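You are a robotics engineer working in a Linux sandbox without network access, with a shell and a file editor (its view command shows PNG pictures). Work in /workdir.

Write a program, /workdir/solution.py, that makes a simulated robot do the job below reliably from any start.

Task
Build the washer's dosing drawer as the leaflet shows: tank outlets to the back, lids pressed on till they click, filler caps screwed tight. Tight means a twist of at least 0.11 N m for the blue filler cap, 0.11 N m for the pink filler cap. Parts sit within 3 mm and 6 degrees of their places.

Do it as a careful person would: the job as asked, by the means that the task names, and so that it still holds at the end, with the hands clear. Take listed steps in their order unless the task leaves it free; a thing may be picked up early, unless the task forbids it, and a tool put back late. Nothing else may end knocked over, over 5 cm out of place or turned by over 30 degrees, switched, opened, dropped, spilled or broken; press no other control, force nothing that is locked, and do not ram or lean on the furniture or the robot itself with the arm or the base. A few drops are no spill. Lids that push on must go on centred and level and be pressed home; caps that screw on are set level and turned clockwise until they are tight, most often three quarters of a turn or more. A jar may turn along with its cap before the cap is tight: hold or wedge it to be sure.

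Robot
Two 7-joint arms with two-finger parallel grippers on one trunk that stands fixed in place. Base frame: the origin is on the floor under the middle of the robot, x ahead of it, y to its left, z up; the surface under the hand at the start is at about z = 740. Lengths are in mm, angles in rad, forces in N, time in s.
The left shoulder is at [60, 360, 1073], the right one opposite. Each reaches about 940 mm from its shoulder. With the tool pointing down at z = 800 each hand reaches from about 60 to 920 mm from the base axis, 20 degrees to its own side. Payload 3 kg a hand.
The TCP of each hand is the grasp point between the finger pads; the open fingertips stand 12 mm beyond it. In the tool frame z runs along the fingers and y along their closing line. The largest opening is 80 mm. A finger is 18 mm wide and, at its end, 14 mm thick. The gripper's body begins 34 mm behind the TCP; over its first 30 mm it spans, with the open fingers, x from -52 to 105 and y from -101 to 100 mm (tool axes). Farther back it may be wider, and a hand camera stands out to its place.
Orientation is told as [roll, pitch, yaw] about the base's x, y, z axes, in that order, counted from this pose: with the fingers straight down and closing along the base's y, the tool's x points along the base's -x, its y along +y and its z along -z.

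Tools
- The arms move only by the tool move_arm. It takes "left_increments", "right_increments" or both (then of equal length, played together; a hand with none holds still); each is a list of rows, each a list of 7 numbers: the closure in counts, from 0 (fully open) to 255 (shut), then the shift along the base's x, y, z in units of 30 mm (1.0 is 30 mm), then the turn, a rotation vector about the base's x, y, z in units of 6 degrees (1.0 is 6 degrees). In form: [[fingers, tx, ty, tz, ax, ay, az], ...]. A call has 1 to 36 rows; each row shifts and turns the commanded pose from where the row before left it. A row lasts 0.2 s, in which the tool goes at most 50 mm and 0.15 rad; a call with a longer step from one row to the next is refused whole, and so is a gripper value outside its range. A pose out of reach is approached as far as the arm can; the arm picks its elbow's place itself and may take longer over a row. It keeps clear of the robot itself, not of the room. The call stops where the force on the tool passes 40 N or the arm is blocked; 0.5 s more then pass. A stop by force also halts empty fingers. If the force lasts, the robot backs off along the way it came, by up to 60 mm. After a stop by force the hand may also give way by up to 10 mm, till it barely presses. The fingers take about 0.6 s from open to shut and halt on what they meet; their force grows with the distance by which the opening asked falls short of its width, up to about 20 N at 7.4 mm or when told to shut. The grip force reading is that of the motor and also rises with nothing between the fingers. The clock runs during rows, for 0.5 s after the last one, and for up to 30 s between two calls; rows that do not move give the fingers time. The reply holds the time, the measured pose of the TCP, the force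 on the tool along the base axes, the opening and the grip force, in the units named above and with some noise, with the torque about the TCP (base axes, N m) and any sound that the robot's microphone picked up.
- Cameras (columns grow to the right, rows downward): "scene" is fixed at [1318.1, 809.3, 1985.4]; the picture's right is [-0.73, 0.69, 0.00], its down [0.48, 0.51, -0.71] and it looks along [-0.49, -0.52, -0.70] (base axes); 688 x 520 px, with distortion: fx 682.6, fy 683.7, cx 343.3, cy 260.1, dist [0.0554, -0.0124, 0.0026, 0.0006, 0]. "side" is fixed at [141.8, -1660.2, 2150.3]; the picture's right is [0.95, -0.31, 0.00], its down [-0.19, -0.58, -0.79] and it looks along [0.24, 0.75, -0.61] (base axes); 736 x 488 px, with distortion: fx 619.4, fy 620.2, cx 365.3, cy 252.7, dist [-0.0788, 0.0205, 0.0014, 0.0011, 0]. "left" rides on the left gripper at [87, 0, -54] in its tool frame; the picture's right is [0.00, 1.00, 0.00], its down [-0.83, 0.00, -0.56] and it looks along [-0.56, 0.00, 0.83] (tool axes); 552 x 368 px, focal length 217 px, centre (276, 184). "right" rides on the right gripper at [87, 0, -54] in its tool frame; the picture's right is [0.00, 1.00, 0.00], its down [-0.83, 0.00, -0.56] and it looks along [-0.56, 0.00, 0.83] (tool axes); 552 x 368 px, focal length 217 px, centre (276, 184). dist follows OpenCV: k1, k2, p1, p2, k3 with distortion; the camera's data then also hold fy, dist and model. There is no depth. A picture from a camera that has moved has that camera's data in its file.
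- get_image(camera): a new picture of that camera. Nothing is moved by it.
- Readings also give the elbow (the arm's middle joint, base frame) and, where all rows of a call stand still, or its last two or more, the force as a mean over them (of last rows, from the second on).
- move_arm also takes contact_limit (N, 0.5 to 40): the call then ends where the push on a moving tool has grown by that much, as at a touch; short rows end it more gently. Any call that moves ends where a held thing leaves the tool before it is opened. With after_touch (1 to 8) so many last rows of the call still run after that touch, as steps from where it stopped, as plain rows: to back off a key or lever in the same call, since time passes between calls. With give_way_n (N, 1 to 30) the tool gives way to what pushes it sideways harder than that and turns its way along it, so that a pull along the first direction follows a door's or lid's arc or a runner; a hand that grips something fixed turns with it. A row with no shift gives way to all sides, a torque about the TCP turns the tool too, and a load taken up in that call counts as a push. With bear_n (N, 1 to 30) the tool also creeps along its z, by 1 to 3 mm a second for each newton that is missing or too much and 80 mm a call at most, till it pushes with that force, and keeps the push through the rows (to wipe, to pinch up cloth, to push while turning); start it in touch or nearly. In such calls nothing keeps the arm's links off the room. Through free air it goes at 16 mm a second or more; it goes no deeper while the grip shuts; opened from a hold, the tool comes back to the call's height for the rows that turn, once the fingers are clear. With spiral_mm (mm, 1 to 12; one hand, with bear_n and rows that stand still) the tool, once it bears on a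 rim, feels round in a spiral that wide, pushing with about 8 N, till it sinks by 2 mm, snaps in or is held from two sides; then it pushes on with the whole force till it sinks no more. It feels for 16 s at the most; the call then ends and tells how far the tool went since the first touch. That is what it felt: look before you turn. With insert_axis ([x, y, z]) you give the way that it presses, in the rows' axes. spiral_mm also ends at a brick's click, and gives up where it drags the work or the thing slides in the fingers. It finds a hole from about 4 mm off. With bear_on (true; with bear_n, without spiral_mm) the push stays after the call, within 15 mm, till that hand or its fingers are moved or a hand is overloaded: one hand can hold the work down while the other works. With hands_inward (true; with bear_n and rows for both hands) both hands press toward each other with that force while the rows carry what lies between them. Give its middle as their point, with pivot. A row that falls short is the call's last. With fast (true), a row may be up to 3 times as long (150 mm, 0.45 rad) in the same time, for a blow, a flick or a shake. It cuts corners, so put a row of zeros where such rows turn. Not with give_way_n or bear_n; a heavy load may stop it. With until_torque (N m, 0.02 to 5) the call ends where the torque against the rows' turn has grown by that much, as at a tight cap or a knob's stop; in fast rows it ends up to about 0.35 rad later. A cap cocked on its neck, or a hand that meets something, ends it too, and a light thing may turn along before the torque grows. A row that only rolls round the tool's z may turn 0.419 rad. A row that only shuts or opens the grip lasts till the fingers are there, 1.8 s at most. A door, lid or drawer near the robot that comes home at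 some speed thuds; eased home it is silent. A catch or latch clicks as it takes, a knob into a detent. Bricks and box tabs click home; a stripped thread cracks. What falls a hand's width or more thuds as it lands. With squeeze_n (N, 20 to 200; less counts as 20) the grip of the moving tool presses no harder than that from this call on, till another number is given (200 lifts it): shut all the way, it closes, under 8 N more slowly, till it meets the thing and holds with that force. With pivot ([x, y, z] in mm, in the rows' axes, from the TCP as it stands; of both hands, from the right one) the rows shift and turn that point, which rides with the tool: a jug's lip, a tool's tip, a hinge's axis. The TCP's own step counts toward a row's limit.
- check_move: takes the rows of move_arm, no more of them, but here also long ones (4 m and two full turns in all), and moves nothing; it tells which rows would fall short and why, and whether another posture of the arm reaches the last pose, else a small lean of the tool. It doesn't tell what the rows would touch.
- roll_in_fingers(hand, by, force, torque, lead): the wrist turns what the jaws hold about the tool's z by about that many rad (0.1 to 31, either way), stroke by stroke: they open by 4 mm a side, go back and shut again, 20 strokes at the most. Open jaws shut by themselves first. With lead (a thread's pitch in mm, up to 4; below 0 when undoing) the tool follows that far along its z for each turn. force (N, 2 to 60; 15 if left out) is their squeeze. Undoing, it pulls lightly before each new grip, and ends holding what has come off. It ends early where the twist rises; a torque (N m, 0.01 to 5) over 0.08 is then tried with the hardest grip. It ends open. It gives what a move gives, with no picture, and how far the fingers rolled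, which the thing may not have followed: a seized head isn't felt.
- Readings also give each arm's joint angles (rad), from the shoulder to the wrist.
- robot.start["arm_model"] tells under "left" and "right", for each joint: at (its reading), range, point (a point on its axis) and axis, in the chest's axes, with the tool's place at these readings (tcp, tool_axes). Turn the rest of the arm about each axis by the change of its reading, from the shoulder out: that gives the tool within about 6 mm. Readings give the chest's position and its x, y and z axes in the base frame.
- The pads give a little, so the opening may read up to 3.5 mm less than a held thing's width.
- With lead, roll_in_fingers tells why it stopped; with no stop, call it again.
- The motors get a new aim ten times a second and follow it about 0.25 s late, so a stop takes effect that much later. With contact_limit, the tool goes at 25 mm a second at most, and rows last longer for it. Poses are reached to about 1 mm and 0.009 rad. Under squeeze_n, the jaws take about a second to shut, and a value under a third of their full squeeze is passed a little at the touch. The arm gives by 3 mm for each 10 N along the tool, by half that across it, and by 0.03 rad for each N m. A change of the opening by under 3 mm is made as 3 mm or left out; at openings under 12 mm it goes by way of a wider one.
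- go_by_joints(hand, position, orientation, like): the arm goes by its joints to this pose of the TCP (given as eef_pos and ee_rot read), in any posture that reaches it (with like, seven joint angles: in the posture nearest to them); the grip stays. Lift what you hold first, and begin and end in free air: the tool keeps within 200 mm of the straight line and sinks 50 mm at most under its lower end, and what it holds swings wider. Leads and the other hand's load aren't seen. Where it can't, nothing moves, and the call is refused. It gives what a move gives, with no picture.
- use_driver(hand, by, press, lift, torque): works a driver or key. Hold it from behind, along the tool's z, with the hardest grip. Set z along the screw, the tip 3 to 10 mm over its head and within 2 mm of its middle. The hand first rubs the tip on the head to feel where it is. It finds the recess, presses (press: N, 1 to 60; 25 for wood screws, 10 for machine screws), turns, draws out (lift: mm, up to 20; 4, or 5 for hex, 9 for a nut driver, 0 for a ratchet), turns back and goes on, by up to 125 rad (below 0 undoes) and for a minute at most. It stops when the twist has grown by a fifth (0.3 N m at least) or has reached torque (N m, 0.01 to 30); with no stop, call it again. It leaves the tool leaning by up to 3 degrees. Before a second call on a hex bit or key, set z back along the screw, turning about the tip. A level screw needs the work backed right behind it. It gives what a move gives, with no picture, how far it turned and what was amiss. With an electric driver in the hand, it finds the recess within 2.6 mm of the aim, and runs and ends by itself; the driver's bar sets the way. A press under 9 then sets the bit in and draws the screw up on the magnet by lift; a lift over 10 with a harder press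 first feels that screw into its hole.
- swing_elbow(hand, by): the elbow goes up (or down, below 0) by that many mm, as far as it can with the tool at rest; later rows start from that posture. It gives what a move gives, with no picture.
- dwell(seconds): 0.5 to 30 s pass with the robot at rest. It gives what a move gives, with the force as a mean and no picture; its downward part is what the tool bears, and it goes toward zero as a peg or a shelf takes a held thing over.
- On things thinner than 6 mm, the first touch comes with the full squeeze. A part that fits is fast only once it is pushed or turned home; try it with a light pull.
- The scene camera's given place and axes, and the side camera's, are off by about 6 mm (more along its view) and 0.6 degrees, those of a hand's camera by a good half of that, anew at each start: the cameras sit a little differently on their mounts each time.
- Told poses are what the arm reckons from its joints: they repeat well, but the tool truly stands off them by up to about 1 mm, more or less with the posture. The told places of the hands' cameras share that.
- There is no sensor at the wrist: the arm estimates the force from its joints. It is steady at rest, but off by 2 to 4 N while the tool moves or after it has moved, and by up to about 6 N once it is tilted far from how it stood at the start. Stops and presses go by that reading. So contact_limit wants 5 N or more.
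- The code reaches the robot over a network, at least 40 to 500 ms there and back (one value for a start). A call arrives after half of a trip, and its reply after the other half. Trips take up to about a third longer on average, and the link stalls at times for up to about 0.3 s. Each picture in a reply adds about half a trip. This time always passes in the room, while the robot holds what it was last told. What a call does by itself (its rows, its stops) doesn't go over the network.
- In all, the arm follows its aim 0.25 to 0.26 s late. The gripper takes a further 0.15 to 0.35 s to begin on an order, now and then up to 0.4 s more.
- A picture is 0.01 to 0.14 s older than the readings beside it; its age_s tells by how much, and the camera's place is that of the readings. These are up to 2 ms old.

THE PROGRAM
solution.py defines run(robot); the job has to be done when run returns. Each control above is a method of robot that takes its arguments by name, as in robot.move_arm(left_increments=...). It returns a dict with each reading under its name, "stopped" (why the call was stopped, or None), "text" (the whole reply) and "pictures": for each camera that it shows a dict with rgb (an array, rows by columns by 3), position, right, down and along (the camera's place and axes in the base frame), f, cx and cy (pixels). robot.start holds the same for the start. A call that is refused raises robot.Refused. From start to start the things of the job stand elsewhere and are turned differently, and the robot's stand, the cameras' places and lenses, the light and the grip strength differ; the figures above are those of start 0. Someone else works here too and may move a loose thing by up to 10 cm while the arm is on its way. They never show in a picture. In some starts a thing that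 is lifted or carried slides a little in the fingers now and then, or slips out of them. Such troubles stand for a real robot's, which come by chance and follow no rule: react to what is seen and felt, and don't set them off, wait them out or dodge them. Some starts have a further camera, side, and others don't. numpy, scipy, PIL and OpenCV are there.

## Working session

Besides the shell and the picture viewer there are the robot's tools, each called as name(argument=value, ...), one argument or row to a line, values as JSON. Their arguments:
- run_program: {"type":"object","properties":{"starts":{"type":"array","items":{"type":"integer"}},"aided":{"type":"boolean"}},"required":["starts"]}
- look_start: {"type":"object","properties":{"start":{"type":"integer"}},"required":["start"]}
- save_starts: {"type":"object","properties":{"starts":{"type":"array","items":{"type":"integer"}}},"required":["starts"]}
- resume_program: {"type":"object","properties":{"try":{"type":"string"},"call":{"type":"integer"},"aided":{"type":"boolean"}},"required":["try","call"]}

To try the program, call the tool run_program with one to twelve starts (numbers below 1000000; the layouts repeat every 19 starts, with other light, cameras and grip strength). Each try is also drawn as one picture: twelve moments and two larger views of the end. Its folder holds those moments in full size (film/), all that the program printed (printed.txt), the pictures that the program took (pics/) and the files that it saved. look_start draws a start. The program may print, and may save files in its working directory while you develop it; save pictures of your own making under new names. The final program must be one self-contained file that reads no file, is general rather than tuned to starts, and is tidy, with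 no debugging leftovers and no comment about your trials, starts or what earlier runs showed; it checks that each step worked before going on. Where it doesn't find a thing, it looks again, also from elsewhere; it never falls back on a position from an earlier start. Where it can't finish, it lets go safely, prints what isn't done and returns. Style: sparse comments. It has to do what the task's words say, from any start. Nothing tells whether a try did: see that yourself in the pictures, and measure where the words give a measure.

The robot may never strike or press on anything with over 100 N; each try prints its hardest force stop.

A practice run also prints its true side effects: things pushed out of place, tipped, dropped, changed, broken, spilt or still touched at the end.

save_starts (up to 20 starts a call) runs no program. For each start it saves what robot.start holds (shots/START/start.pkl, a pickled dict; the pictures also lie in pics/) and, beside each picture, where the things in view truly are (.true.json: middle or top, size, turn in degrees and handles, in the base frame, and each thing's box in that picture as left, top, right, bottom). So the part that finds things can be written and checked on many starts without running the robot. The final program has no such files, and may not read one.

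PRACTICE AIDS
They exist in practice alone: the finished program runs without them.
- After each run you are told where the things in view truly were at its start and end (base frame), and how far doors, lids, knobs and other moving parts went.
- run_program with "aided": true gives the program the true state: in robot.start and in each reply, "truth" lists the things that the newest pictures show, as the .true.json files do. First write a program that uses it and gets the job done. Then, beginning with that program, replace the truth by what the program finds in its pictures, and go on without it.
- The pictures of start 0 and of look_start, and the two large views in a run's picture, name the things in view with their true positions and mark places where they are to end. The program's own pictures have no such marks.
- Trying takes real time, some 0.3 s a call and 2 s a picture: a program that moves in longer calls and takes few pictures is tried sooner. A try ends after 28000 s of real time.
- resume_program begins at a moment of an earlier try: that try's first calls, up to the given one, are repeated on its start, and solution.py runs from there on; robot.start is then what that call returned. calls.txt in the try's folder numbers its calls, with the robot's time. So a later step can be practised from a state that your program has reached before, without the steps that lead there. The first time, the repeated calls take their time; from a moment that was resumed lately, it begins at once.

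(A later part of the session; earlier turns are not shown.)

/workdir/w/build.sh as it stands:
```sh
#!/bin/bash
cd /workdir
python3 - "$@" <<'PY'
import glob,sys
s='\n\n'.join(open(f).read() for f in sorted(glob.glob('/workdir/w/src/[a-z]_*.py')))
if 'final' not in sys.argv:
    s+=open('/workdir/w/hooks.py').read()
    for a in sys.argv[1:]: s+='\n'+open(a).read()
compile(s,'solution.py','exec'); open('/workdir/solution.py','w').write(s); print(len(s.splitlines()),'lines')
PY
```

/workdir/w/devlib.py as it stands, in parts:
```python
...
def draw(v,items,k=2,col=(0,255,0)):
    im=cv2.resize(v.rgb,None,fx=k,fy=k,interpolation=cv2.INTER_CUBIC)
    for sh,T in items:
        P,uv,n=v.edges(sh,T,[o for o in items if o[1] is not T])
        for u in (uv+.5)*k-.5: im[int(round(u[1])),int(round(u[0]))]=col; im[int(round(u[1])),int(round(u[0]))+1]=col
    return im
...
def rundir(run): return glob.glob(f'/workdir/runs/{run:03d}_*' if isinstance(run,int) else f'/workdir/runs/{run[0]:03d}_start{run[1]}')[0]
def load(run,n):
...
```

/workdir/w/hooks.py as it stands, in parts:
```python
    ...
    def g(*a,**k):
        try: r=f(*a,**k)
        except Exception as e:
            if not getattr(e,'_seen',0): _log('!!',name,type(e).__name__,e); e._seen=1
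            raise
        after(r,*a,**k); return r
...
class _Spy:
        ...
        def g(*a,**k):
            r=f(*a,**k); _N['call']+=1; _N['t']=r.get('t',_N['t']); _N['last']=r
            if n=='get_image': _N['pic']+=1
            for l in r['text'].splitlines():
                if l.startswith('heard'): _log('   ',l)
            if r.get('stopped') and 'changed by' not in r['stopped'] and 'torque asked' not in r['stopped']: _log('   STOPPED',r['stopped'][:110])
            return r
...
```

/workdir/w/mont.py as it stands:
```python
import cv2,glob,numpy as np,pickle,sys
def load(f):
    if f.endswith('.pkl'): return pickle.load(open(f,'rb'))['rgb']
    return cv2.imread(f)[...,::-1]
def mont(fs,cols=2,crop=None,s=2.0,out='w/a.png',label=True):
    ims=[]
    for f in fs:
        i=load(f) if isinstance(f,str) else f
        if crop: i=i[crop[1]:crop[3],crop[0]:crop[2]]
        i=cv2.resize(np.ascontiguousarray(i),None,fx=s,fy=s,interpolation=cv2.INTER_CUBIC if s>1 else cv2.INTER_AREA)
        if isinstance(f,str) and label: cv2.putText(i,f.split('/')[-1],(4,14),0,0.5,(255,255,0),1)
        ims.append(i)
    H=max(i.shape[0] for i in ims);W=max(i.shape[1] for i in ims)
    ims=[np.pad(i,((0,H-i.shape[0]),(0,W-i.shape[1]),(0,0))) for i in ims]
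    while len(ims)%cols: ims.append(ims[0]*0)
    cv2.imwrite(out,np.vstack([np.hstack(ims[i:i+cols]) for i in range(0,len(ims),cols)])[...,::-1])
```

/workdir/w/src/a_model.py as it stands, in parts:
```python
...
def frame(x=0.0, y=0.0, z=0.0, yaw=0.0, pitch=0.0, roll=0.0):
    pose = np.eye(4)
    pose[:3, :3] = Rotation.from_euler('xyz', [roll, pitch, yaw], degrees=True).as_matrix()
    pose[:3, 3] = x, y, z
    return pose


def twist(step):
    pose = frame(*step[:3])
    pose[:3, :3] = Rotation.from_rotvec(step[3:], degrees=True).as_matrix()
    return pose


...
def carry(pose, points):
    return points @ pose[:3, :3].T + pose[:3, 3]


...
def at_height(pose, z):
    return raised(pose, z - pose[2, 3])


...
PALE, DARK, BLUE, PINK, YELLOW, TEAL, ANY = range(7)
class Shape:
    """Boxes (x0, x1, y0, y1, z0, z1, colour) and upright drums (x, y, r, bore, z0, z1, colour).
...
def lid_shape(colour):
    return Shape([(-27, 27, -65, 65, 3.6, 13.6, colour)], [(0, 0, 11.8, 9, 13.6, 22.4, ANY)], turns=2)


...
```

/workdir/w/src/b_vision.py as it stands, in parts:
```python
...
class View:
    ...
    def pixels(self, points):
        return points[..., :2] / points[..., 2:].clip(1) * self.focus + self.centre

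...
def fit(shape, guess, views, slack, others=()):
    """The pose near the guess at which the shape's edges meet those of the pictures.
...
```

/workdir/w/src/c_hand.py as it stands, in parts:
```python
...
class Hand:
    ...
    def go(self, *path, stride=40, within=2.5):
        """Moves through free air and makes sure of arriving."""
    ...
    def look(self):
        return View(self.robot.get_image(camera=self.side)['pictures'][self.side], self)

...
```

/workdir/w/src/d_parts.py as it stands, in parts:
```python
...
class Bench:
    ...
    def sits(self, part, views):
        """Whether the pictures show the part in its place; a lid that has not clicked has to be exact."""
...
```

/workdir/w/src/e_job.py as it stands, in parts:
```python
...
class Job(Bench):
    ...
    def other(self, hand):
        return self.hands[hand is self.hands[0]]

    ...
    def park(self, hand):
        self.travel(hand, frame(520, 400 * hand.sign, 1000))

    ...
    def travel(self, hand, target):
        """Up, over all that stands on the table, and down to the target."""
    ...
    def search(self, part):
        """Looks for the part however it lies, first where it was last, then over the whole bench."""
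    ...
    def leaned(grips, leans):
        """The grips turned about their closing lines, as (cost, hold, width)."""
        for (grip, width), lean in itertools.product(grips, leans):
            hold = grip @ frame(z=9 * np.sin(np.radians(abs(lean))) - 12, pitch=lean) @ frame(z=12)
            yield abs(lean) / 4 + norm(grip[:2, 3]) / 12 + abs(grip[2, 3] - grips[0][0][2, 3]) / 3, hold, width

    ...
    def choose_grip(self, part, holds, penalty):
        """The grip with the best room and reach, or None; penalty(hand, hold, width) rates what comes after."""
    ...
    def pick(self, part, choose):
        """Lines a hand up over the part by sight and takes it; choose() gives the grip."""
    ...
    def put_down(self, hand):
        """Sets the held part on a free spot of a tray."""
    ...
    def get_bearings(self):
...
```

```bash
cd /workdir; cat > w/dl.sh <<'E'
#!/bin/bash
# drop log: RUN START
awk '/DROP/{f=1} f&&/DROP|FOUND|!!| grip |take_up|put_down|SLIDE|MOVED|thud|STOPPED|CRASH|sits.*False/{print} /mount ok/{f=0} !f&&/!!|MOVED|SLIDE|CRASH/{print; if(/!!/)f=1}' /workdir/runs/$(printf %03d $1)_start$2/log.txt | sed 's/filter tube of the/tube/; s/float of the/float/; s/filler //; s/ Trouble//; s/  */ /g' | grep -v "slipped out" | cut -c1-${3:-120}
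E
chmod +x w/dl.sh; for s in 0 1 2; do echo == $s; w/dl.sh 25 $s | head -48; done
```

```text
== 0
 57 DROP gel flap (540.7 -18.7 806.1 y89.8)
 78 FOUND gel flap (538.4 -36.4 765.9 y-84.6 t-15.0,-41.4) 0.79
 78 grip gel flap r (544.1 -3.5 801.6 y10.7 t-40.8,3.5) hold (-0.0 -2.9 48.8 y90.0 t0.0,-14.0) 73
 78 grip gel flap r (544.1 -3.5 801.6 y10.7 t-40.8,3.5) hold (-0.0 -2.9 48.8 y90.0 t0.0,-14.0) 73
 143 DROP float blue tank (574.7 357.5 799.6 y0.4)
 164 FOUND float blue tank (574.9 357.8 744.0 y7.9) 0.67
 164 grip float blue tank l (574.9 357.8 765.0 y-37.1) hold (0.0 0.0 21.0 y-45.0) 40
 192 DROP tube blue tank (540.0 258.5 827.4 y-8.3 t0.2,-0.3)
 213 FOUND tube blue tank (538.9 256.0 752.0 y84.4 t-0.0,-89.3) 0.69
 213 grip tube blue tank None
 213 grip tube blue tank l (537.7 244.1 757.3 y-95.6 t-0.0,-0.7) hold (5.2 -0.0 12.0 y180.0 t0.0,-90.0) 30
 224 SLIDE tube blue tank (-12.2 -0.0 -4.6 y-180.0 t-0.0,-89.9) -> (-11.6 0.0 -3.0 y-179.9 t0.0,-92.5)
 235 take_up_fallen ok ['tube blue tank'] t=481
 255 DROP float pink tank (528.1 -103.9 828.6 y19.2 t0.2,-0.3)
 276 FOUND float pink tank (527.2 -103.8 804.2 y103.9 t-0.0,-0.3) 0.72
 276 grip float pink tank r (527.2 -103.9 818.7 y13.9 t0.3,-0.0) hold (0.0 0.0 14.5 y-90.0) 40
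 364 DROP blue cap (607.2 252.3 834.0 y-7.9 t0.3,-0.2)
 365 heard: thud
 385 FOUND blue cap (606.8 252.1 744.0 y2.8) 0.65
 385 grip blue cap l (606.8 252.1 758.5 y-12.2) hold (0.0 0.0 14.5 y-15.0) 46
 426 DROP pink cap (575.3 -156.6 839.0 y-7.0)
 427 heard: thud
 447 FOUND pink cap (574.4 -155.9 740.0 y13.5) 0.64
 447 grip pink cap r (574.3 -158.8 756.3 y88.5 t-0.0,-14.0) hold (-0.8 -2.8 16.3 y75.0 t0.0,-14.0) 46
== 1
 57 DROP gel flap (799.8 -177.0 828.2 y-83.2 t-0.3,0.0)
 78 FOUND gel flap (800.9 -177.1 744.0 y-84.1) 0.65
 78 grip gel flap r (800.9 -177.1 791.0 y5.9) hold (0.0 0.0 47.0 y90.0) 73
 99 MOVED blue tank [30.5 7.6 0. ]
 144 DROP float blue tank (676.2 332.2 828.2 y-0.1 t-0.3,-0.0)
 165 FOUND float blue tank (675.3 332.7 757.9 y126.2 t0.0,-0.5) 0.64
 165 grip float blue tank l (675.4 332.6 778.9 y6.2 t0.4,0.3) hold (0.0 0.0 21.0 y-120.0) 40
 191 DROP tube blue tank (710.6 93.2 827.7 y-29.2)
 212 FOUND tube blue tank (707.2 90.1 748.2 y-130.2 t-0.0,-3.3) 0.18
 212 grip tube blue tank l (708.8 91.9 790.2 y64.8 t0.9,3.2) hold (0.0 0.0 42.0 y-165.0) 23
 215 !! pick the tube blue tank is not where it was
 233 FOUND tube blue tank (711.1 91.7 748.0 y-19.4 t-0.0,-2.3) 0.10
 279 SLIDE blue lid (-0.1 0.0 -17.0 y90.0) -> (-0.3 -0.0 -21.9 y89.9)
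 302 DROP pink lid (699.2 -282.3 808.6 y-83.1)
 323 FOUND pink lid (699.3 -282.5 744.0 y-83.0) 0.65
 323 grip pink lid r (699.3 -282.5 761.5 y7.0) hold (0.0 0.0 17.5 y90.0) 68
 354 DROP blue cap (699.1 199.8 835.2 y-20.1 t-0.2,-0.3)
 375 FOUND blue cap (696.9 170.2 754.0 y133.0 t-0.0,-177.9) 0.44
 375 grip blue cap None
 375 grip blue cap l (696.9 173.4 757.8 y-92.2 t1.5,-16.5) hold (-2.2 -2.2 -3.9 y-135.0 t0.0,165.0) 46
 397 take_up_fallen ok ['blue cap'] t=779
 410 !! go the left hand does not get there
 430 FOUND blue cap (673.7 93.1 818.8 y-126.2 t0.0,-1.9) 0.61
== 2
 55 DROP gel flap (802.0 -207.3 806.6 y88.6)
 76 FOUND gel flap (801.0 -206.8 746.1 y87.9 t-0.5,0.5) 0.65
 76 grip gel flap r (800.6 -206.4 793.0 y-2.1 t-0.5,-0.5) hold (0.0 0.0 47.0 y-90.0) 73
 211 DROP blue lid (658.2 169.7 824.5 y-87.1)
 232 FOUND blue lid (660.6 157.8 747.2 y-87.8 t-2.1,14.3) 0.68
 232 grip blue lid None
 232 !! pick the blue lid cannot be gripped where it is
 250 FOUND blue lid (652.1 90.6 791.6 y-49.9 t-63.3,-167.3) 0.73
 250 grip blue lid None
 250 grip blue lid l (680.1 89.9 790.4 y-1.4 t1.0,0.4) hold (0.0 28.0 1.0 y0.0 t127.3,127.3) 68
 253 !! pick the blue lid is not where it was
 271 FOUND blue lid (660.5 157.7 747.2 y-87.8 t-2.0,13.8) 0.65
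 271 grip blue lid None
 271 !! pick the blue lid cannot be gripped where it is
 277 !! SKIP blue lid
 277 grip pink lid r (674.0 -271.4 761.6 y-2.1) hold (0.0 0.0 17.5 y-90.0) 68
 307 DROP pink cap (734.9 -294.0 834.7 y-2.5 t-0.1,0.2)
 308 heard: thud
 328 FOUND pink cap (734.8 -294.2 744.0 y29.2) 0.21
 328 grip pink cap r (734.8 -294.2 758.5 y14.2) hold (0.0 0.0 14.5 y-15.0) 46
 351 !! screw the fingers did not meet the blue lid
 371 FOUND pink cap (651.3 -54.8 782.6 y-92.4 t0.0,-71.0) 0.62
 371 grip pink cap None
 371 grip pink cap None
 371 !! pick the pink cap cannot be gripped where it is
 389 FOUND pink cap (661.0 -61.4 779.1 y-90.3 t0.0,-76.2) 0.60
 389 grip pink cap None
 389 grip pink cap None
 389 !! pick the pink cap cannot be gripped where it is
 395 !! SKIP pink cap
 395 grip drawer front l (801.0 337.2 808.0 y-79.8) hold (0.0 0.0 64.0 y0.0) 28
 404 DROP drawer front (715.0 229.1 834.4 y-83.8 t-0.3,0.0)
 419 MOVED blue lid [-10.9 -11.7 -0.1]
 437 FOUND drawer front (740.3 224.1 767.8 y-90.5 t-98.9,3.3) 0.15
 437 grip drawer front None
 437 grip drawer front None
 437 !! pick the drawer front cannot be gripped where it is
 479 FOUND drawer front (740.5 223.7 767.1 y-90.6 t-98.9,3.1) 0.16
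 479 grip drawer front None
 479 grip drawer front None
 479 !! pick the drawer front cannot be gripped where it is
 509 FOUND drawer front (740.0 224.0 766.8 y-90.4 t-97.4,3.3) 0.15
 509 grip drawer front None
 509 grip drawer front None
 509 !! pick the drawer front cannot be gripped where it is
 515 !! SKIP drawer front
 517 sits pink lid False [-0. -0.8 -0.2 0.6 0.1 0.5] 0.54
 519 sits pink lid False [-0.1 -0.2 -0.4 -0. -0.1 0.3] 0.52
```

```bash
cd /workdir; sed -n '/ 371 /,$p' runs/025_start2/log.txt | grep -v " pic \| find " | awk '$1>=515' | cut -c1-150 | head -40; echo; awk '$1>=375 && $1<=412' runs/025_start1/log.txt | grep -v " find " | cut -c1-130; grep -h trace runs/025_start2/log.txt | awk '{print $1,$3,$4,$5,$6,$NF}' | tr '\n' ';'
```

```text
 515 !! SKIP drawer front
 517   sits gel flap True [ 0.1  0.2 -0.2 -0.   0.   0.1] 0.36
 517   sits pink lid False [-0.  -0.8 -0.2  0.6  0.1  0.5] 0.54
 519   sits pink lid False [-0.1 -0.2 -0.4 -0.  -0.1  0.3] 0.52
 521   sits pink lid False [ 0.1 -0.4 -0.2 -0.1  0.   0.1] 0.53
 523   sits pink lid False [-0.1 -0.1 -0.3  0.3  0.1  0.1] 0.50
 523 !! check Trouble the pink lid does not sit in its place
 535   trace pink lid 0.68 (648.5 -29.1 817.7 y61.0 t-43.4,174.0) [151, 152, 153] 8s
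 541   trace pink lid 0.59 (649.0 -28.9 817.8 y-70.8 t176.8,-31.2) [154, 155, 156] 17s
 541  FOUND pink lid (649.0 -28.9 817.8 y-70.8 t176.8,-31.2) 0.10
 541   grip pink lid None
 541   grip pink lid r (621.0 -28.5 817.0 y-0.9 t-0.1,0.5) hold (0.0 28.0 1.0 y0.0 t-127.3,127.3) 68
 547    play r 7 [8] (621.2 -26.8 816.7 y-0.8 t0.0,0.5) e [ 0.2  0.1 -0.3]
 548    shut 53.5 (621.2 -26.9 816.8 y-0.9 t-0.0,0.5)
 549   pick ok ['pink lid'] t=1536
 552    SLIDE pink lid (27.8 -0.0 1.2 y-90.0 t-180.0,0.0) -> (26.3 0.6 3.2 y-67.1 t-176.0,36.0)
 557    play l 8 [8] (600.5 35.7 951.5 y-89.1 t-1.4,-89.7) STOP
 557 !! take_up_fallen Trouble the hands met beside the pink lid
 562    STOPPED stopped in row 27 (right hand): the force on the tool passed its limit at 43 N (the readings are from after th
 562    play r 27  (716.5 -204.0 816.7 y178.0 t0.0,0.4) STOP F [-3.   0.   5.2]
 562 !! go Trouble the right hand was stopped: stopped in row 27 (right hand): the force on the tool passed its limit at 43 N (the readings are from a
 565    STOPPED stopped in row 3 (right hand): the force on the tool passed its limit at 58 N (the readings are from after the
 565    play r 3  (715.4 -202.6 816.5 y178.0 t0.1,0.4) STOP
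 565 !! go Trouble the right hand was stopped: stopped in row 3 (right hand): the force on the tool passed its limit at 58 N (the readings are from af
 568    STOPPED stopped in row 3 (right hand): the force on the tool passed its limit at 60 N (the readings are from after the
 568    play r 3  (715.9 -203.0 816.5 y178.0 t0.0,0.4) STOP F [0.8 0.5 5.1]
 568 !! go Trouble the right hand was stopped: stopped in row 3 (right hand): the force on the tool passed its limit at 60 N (the readings are from af
 571    STOPPED stopped in row 3 (right hand): the force on the tool passed its limit at 45 N (the readings are from after the
 571    play r 3  (715.5 -202.3 816.6 y177.9 t0.1,0.3) STOP F [-4.2  0.4  6.4]
 571 !! go Trouble the right hand was stopped: stopped in row 3 (right hand): the force on the tool passed its limit at 45 N (the readings are from af
 574    STOPPED stopped in row 3 (right hand): the force on the tool passed its limit at 59 N (the readings are from after the
 574    play r 3  (714.6 -202.0 816.5 y177.9 t0.0,0.4) STOP
 574 !! go Trouble the right hand was stopped: stopped in row 3 (right hand): the force on the tool passed its limit at 59 N (the readings are from af
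 575     heard: pop
 577     heard: snap
 577    STOPPED stopped in row 3 (right hand): the force on the tool passed its limit at 49 N (the readings are from after the
 577    play r 3  (716.5 -202.6 816.4 y177.9 t0.0,0.4) STOP F [-4.1  0.4  6.7]
 577 !! go Trouble the right hand was stopped: stopped in row 3 (right hand): the force on the tool passed its limit at 49 N (the readings are from af
 580    STOPPED stopped in row 3 (right hand): the force on the tool passed its limit at 45 N (the readings are from after the
 580    play r 3  (715.5 -202.6 816.2 y178.0 t-0.0,0.5) STOP F [-2.4 -0.8  6.4]

 375    pic 97 l (684.8 148.3 870.3 y-120.1)
 375   trace blue filler cap 0.70 (696.9 170.2 754.0 y133.0 t-0.0,-177.9) [95, 96, 97] 3s
 375  FOUND blue filler cap (696.9 170.2 754.0 y133.0 t-0.0,-177.9) 0.44
 375   grip blue filler cap None
 375   grip blue filler cap l (696.9 173.4 757.8 y-92.2 t1.5,-16.5) hold (-2.2 -2.2 -3.9 y-135.0 t0.0,165.0) 46
 378    pic 98 l (695.4 172.7 807.8 y-92.1 t1.6,-16.5)
 381    play l 7 [8] (697.6 172.8 757.2 y-92.1 t1.4,-16.4) e [ 0.5  0.3 -0.6]
 382    shut 31.0 (697.6 172.6 757.0 y-92.5 t1.4,-16.4)
 383    pic 99 l (697.6 172.6 757.0 y-92.5 t1.4,-16.4)
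 383   pick ok ['blue filler cap'] t=746
 386    pic 100 l (597.5 3.7 950.3 y13.6 t-81.1,16.6)
 389    pic 101 r (595.7 -56.6 955.4 y44.5 t56.6,-60.5)
 391    play r 8 [8] (597.6 -15.9 949.2 y44.5 t56.9,-60.9) e [-0.   0.5  0.2]
 392    shut 32.4 (597.6 -16.1 949.7 y44.3 t57.3,-60.7)
 393    pic 102 r (597.6 -16.1 949.7 y44.3 t57.3,-60.7)
 397   take_up_fallen ok ['blue filler cap'] t=779
 399    pic 103 r (676.4 90.8 850.5 y-30.0 t-0.1,14.8)
 399   sight blue filler cap seat (675.4 93.1 813.9 y-89.8)
 402    play r 7 [8] (679.0 91.4 835.9 y-29.9 t0.0,14.9) STOP
 402   place ok ['blue filler cap'] t=788
 407    shut 0.0 (519.9 400.4 999.4 y0.1)
 408    play l 22  (545.2 277.9 974.9 y21.4 t-0.1,-11.2) e [-84.  323.6 135.6]
 409    play l 14  (545.2 278.3 975.2 y21.3 t-0.1,-11.2) e [-84.  324.  135.9]
 410    play l 14  (545.2 278.3 975.2 y21.3 t-0.1,-11.2) e [-84.  324.  135.9]
 410 !! go Trouble the left hand does not get there
70 gel flap 0.79 (802.0 1s;226 blue lid 0.73 (660.7 2s;244 blue lid 0.68 (652.4 11s;250 blue lid 0.72 (652.1 4s;265 blue lid 0.66 (660.5 3s;322 pink filler cap 0.61 13s;328 pink filler cap 0.54 7s;365 pink filler cap 0.56 13s;371 pink filler cap 0.62 6s;383 pink filler cap 0.78 13s;389 pink filler cap 0.60 6s;419 drawer front 0.53 (739.9 139s;425 drawer front 0.40 (740.1 72s;431 drawer front 0.43 (740.3 145s;437 drawer front 0.46 (740.3 43s;449 drawer front 0.49 (740.1 123s;455 drawer front 0.41 (739.8 68s;461 drawer front 0.46 (739.6 130s;467 drawer front 0.42 (740.3 70s;473 drawer front 0.52 (740.1 125s;479 drawer front 0.43 (740.5 68s;491 drawer front 0.40 (739.1 105s;497 drawer front 0.41 (740.1 44s;503 drawer front 0.44 (739.6 83s;509 drawer front 0.45 (740.0 49s;535 pink lid 0.68 (648.5 8s;541 pink lid 0.59 (649.0 17s;
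```

View /workdir/runs/025_start2/film.png

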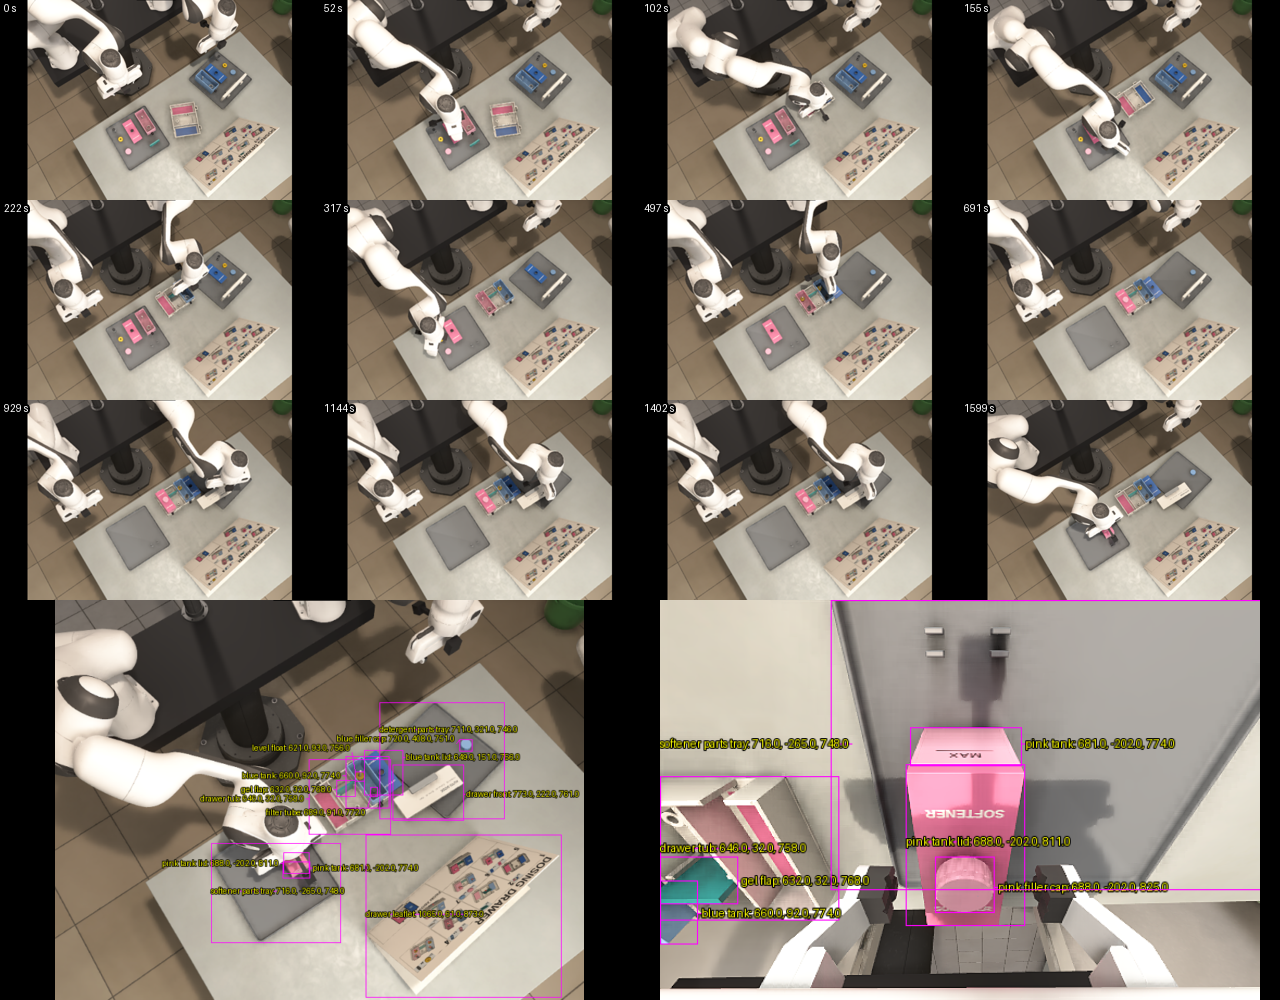

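```bash
cd /workdir/w; export OMP_NUM_THREADS=1; grep -h "trace" ../runs/025_start2/log.txt | awk '$1==365||$1==371||$1==383||$1==419||$1==425||$1==250||$1==226' | cut -c1-120; cat > /tmp/r8.py <<'E'
exec(open('/workdir/w/devlib.py').read())
import re
def tracepose(l):
    m=re.search(r'\(([-\d.]+) ([-\d.]+) ([-\d.]+) y([-\d.]+)(?: t([-\d.]+),([-\d.]+))?\) \[(\d+), (\d+), (\d+)\]',l); g=[float(x or 0) for x in m.groups()]
    return frame(*g[:4])@twist([0,0,0,g[4],g[5],0]),[int(x) for x in g[6:]]
if __name__=='__main__':
  L=[l for l in open(rundir((25,2))+'/log.txt') if 'trace' in l and l.split()[0] in('371','425','250')]
  ims=[]
  for l in L:
    T,ns=tracepose(l)
    for n in ns[:3]:
        J,h,v=load((25,2),n); p=[p for p in J.parts if p.name in l][-1]
        ims.append(draw(v,[(p.shape,T)],1)[20:330,60:500])
  mont(ims,3,None,1,'/workdir/w/a.png')
E
python3 /tmp/r8.py
```

```text
 226   trace blue lid 0.73 (660.7 157.3 745.9 y-87.9 t-1.7,13.8) [56, 57, 58] 2s
 250   trace blue lid 0.72 (652.1 90.6 791.6 y-49.9 t-63.3,-167.3) [65, 66, 67] 4s
 365   trace pink filler cap 0.56 (648.9 -28.8 818.2 y154.5 t-0.0,-1.5) [91, 92, 93] 13s
 371   trace pink filler cap 0.62 (651.3 -54.8 782.6 y-92.4 t0.0,-71.0) [94, 95, 96] 6s
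 383   trace pink filler cap 0.78 (677.1 -59.7 784.1 y-90.2 t-0.0,-72.5) [97, 98, 99] 13s
 419   trace drawer front 0.53 (739.9 223.6 759.8 y-91.6 t-89.3,2.0) [105, 106, 107] 139s
 425   trace drawer front 0.40 (740.1 224.6 760.0 y-91.4 t-90.7,2.2) [108, 109, 110] 72s
```

View /workdir/w/a.png

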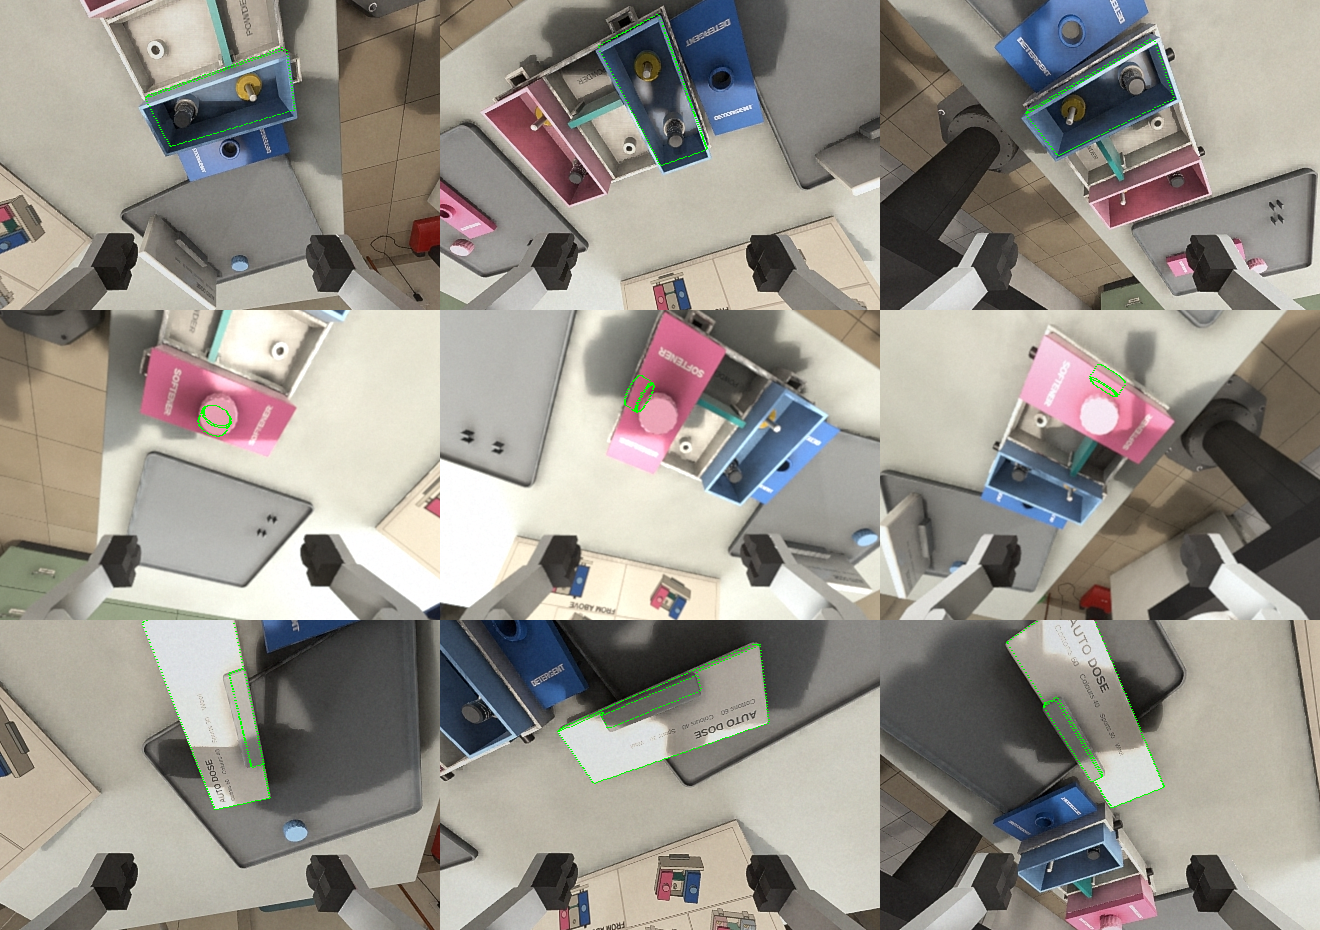

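```bash
cd /workdir/w; cat > /tmp/exp.py <<'E'
def _b(J):
    J.get_bearings()
    for part,hand,oth in ((J.lids[0],J.hands[0],J.hands[1]),(J.front,J.hands[0],J.hands[1])):
        J.tub.pose=J.tub.pose
        h=J.pick(part,lambda:J.choose_grip(part,list(J.leaned(part.grips,(0,))),lambda *a:0))
        o=J.other(h)
        J.travel(h,at_height(h.goal,980))
        h.go(frame(600,60,980,-90*h.sign,-80))
        o.go(frame(600,-130,1000,90,-50)); o.look()
        o.go(frame(560,-110,960,70,-70)); o.look()
        o.go(frame(600,-200,1000,90,-30)); J.park(o)
        h.go(frame(600,100,980))
        J.put_down(h)
        break
Job.build=_b
E
./build.sh /tmp/exp.py
```

```text
1539 lines
```

run_program(
  starts=[0],
  aided=true,
)

```text
start 0: the program ran to its end; ended at 94 s after 46 calls; force stops 0; side effects: none; picture: runs/026_start0/film.png
truly, at the start (base frame, mm): drawer tub middle [644.0, -12.0, 758.0], turned 37.0 degrees; blue tank middle [573.0, 196.0, 774.0], turned -92.0 degrees; filter tube middle [518.0, 364.0, 768.0], turned -92.0 degrees; level float middle [575.0, 358.0, 752.0], turned -92.0 degrees; pink tank middle [579.0, -232.0, 774.0], turned -92.0 degrees; filter tube middle [513.0, -395.0, 768.0], turned -92.0 degrees; level float middle [570.0, -393.0, 752.0], turned -92.0 degrees; gel flap middle [697.0, -254.0, 768.0], turned -92.0 degrees; drawer front middle [700.0, 270.0, 779.0], turned -92.0 degrees; blue tank lid middle [568.0, 282.0, 755.0], turned -92.0 degrees; blue filler cap middle [638.0, 356.0, 751.0], turned -92.0 degrees; pink tank lid middle [632.0, -335.0, 755.0], turned 89.0 degrees; pink filler cap middle [633.0, -396.0, 751.0], turned -92.0 degrees; softener parts tray middle [611.0,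 -311.0, 748.0], turned -92.0 degrees; detergent parts tray middle [610.0, 273.0, 746.0], turned -92.0 degrees
truly, at the end (base frame, mm): drawer tub middle [644.0, -12.0, 758.0], turned 37.0 degrees; blue tank middle [573.0, 195.0, 774.0], turned -92.0 degrees; filter tube middle [518.0, 364.0, 768.0], turned -92.0 degrees; level float middle [575.0, 358.0, 752.0], turned -92.0 degrees; pink tank middle [579.0, -232.0, 774.0], turned -92.0 degrees; filter tube middle [513.0, -395.0, 768.0], turned -92.0 degrees; level float middle [570.0, -393.0, 752.0], turned -92.0 degrees; gel flap middle [697.0, -254.0, 768.0], turned -92.0 degrees; drawer front middle [700.0, 270.0, 779.0], turned -92.0 degrees; blue tank lid middle [568.0, 282.0, 755.0], turned -92.0 degrees; blue filler cap middle [638.0, 356.0, 751.0], turned -92.0 degrees; pink tank lid middle [632.0, -335.0, 755.0], turned 89.0 degrees; pink filler cap middle [633.0, -396.0, 751.0], turned -92.0 degrees; softener parts tray middle [611.0, -311.0, 748.0], turned -92.0 degrees; detergent parts tray middle [610.0, 273.0, 746.0], turned -92.0 degrees
Stopping: the hand met something beside the blue lid.
Not done: tub, gel flap, blue tank, pink tank, float of the blue tank, filter tube of the blue tank, float of the pink tank, filter tube of the pink tank, blue lid, pink lid, blue filler cap, pink filler cap, drawer front
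t 93.5 calls 46 pics 15 cpu 28
```

```bash
cd /workdir/w; tail -12 ../runs/026_start0/log.txt | cut -c1-140; grep -h "find blue\|find draw" ../runs/026_start0/log.txt | cut -c1-100
```

```text
  30   find float of the pink tank True (570.0 -393.4 744.0 y0.0) 0.69/0.26 [8, 9, 10, 11, 12, 13]
  30   find filter tube of the pink tank True (512.6 -395.3 744.0 y0.0) 0.71/0.36 [8, 9, 10, 11, 12, 13]
  30   tray (620.5 -311.7 740.0 y178.0)
  32    pic 14 r (594.0 -30.0 962.8 y0.2 t-0.1,-0.2)
  32   survey ok [] t=70
  32   find tub True (640.3 -6.3 740.0 y36.8) 0.61/0.43 [7, 14]
  32   grip blue lid l (568.9 282.8 761.5 y-1.7) hold (0.0 0.0 17.5 y-90.0) 68
  36    pic 15 l (569.0 282.6 818.6 y-1.6)
  36   find blue lid True (569.4 282.0 744.0 y88.2) 0.69/0.38 [15]
  39    play l 7 [8] (570.1 282.4 769.9 y-1.6) STOP
  40    play l 3 [8] (569.6 281.3 769.4 y-1.6 t-0.4,-0.2) STOP
  40 !! pick Trouble the hand met something beside the blue lid
   4   find blue tank True (561.6 193.1 744.0 y-92.0) 0.80/0.63 [1]
  14   find drawer front True (701.8 270.2 744.0 y-91.9) 0.62/0.50 [1, 2, 3, 4, 5, 6]
  14   find blue tank True (566.1 196.3 744.0 y-91.8) 0.80/0.64 [1, 2, 3, 4, 5, 6]
  14   find blue lid True (568.9 282.8 744.0 y88.3) 0.74/0.42 [1, 2, 3, 4, 5, 6]
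  14   find blue filler cap True (638.7 357.0 744.0 y-0.0) 0.70/0.27 [1, 2, 3, 4, 5, 6]
  36   find blue lid True (569.4 282.0 744.0 y88.2) 0.69/0.38 [15]
```

```bash
cd /workdir/w; sed -i 's/        J.tub.pose=J.tub.pose/        J.mount(J.tanks[0])/' /tmp/exp.py; sed -i 's/    J.get_bearings()/    J.get_bearings(); J.set_tub(J.tub)/' /tmp/exp.py; ./build.sh /tmp/exp.py
```

```text
1539 lines
```

run_program(
  starts=[0],
  aided=true,
)

```text
start 0: the program ran to its end; ended at 187 s after 86 calls; force stops 0; side effects: none; picture: runs/027_start0/film.png
truly, at the start (base frame, mm): drawer tub middle [644.0, -12.0, 758.0], turned 37.0 degrees; blue tank middle [573.0, 196.0, 774.0], turned -92.0 degrees; filter tube middle [518.0, 364.0, 768.0], turned -92.0 degrees; level float middle [575.0, 358.0, 752.0], turned -92.0 degrees; pink tank middle [579.0, -232.0, 774.0], turned -92.0 degrees; filter tube middle [513.0, -395.0, 768.0], turned -92.0 degrees; level float middle [570.0, -393.0, 752.0], turned -92.0 degrees; gel flap middle [697.0, -254.0, 768.0], turned -92.0 degrees; drawer front middle [700.0, 270.0, 779.0], turned -92.0 degrees; blue tank lid middle [568.0, 282.0, 755.0], turned -92.0 degrees; blue filler cap middle [638.0, 356.0, 751.0], turned -92.0 degrees; pink tank lid middle [632.0, -335.0, 755.0], turned 89.0 degrees; pink filler cap middle [633.0, -396.0, 751.0], turned -92.0 degrees; softener parts tray middle [611.0, -311.0, 748.0], turned -92.0 degrees; detergent parts tray middle [610.0, 273.0, 746.0], turned -92.0 degrees
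truly, at the end (base frame, mm): drawer tub middle [551.0, -19.0, 758.0], turned -90.0 degrees; blue tank middle [563.0, 43.0, 774.0], turned -90.0 degrees; filter tube middle [518.0, 364.0, 768.0], turned -92.0 degrees; level float middle [575.0, 358.0, 752.0], turned -92.0 degrees; pink tank middle [579.0, -232.0, 774.0], turned -92.0 degrees; filter tube middle [513.0, -395.0, 768.0], turned -92.0 degrees; level float middle [570.0, -393.0, 752.0], turned -92.0 degrees; gel flap middle [697.0, -254.0, 768.0], turned -92.0 degrees; drawer front middle [700.0, 270.0, 779.0], turned -92.0 degrees; blue tank lid middle [573.0, 213.0, 755.0], turned 88.0 degrees; blue filler cap middle [638.0, 356.0, 751.0], turned -92.0 degrees; pink tank lid middle [632.0, -335.0, 755.0], turned 89.0 degrees; pink filler cap middle [633.0, -396.0, 751.0], turned -92.0 degrees; detergent parts tray middle [610.0, 273.0, 746.0], turned -92.0 degrees; softener parts tray middle [611.0, -311.0, 748.0], turned -92.0 degrees
The drawer is built.
t 187.1 calls 86 pics 24 cpu 39
```

```bash
cd /workdir/w; export OMP_NUM_THREADS=1; python3 - <<'E'
exec(open('/workdir/w/devlib.py').read())
ims=[]
for n in (23,24):
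    J,h,v=load((27,0),n)
    ims.append(cv2.resize(v.rgb,None,fx=1.3,fy=1.3,interpolation=cv2.INTER_CUBIC))
mont(ims,2,None,1,'/workdir/w/a.png')
E
```

```text
(no output)
```

View /workdir/w/a.png

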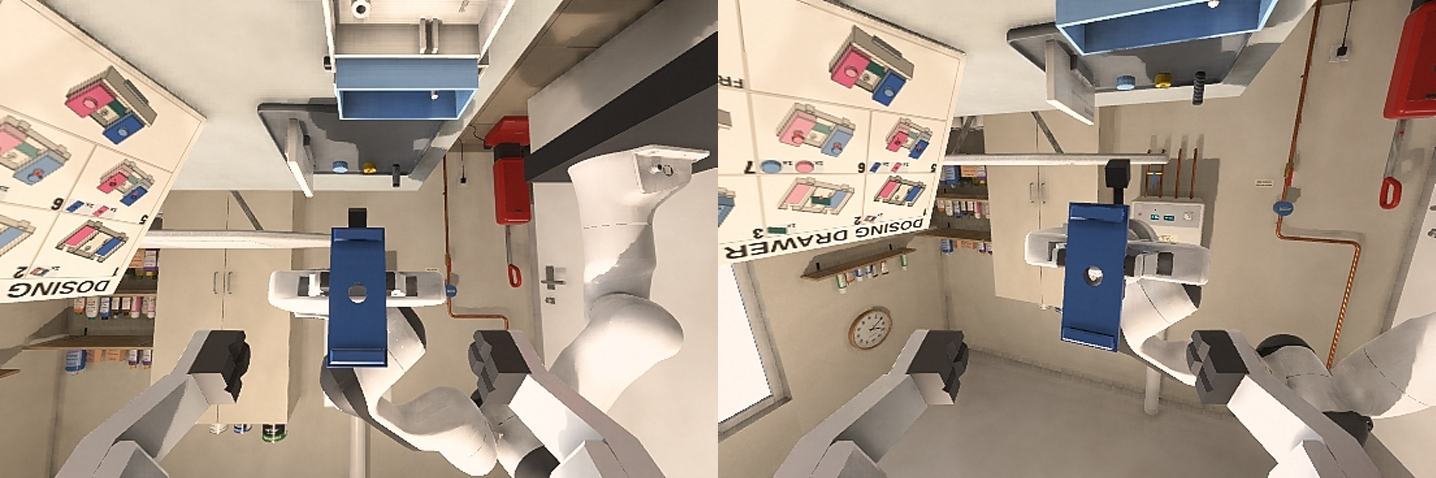

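```bash
cd /workdir/w; export OMP_NUM_THREADS=1; python3 - <<'E'
exec(open('/workdir/w/devlib.py').read())
ims=[]
L=Shape([(-27,27,-65,65,3.6,13.6,BLUE),(-24,24,51,62,0,3.6,BLUE),(-24,24,-62,-51,0,3.6,BLUE)],[(0,0,11.8,9,3.6,22.4,ANY)],turns=2)
PM=Shape([(-33,33,-101,101,34,110,ANY),(-105,52,-30,30,34,110,ANY)])
for n in (23,24):
    J,h,v=load((27,0),n); T=J.lids[0].pose
    T=fit(lid_shape(BLUE),T,[v],(2,2,2,1,1,1))
    im=draw(v,[(L,T)],4); im2=draw(v,[(PM,frame(600,60,980,-90,-80))],4,(255,0,0)); im[(im2==(255,0,0)).all(2)]=(255,0,0)
    c=(v.pixels(carry(inv(v.pose),T[None,:3,3]))[0]*4).astype(int)
    ims.append(im[c[1]-400:c[1]+300,c[0]-300:c[0]+400])
mont(ims,2,None,1,'/workdir/w/a.png')
E
```

```text
(no output)
```

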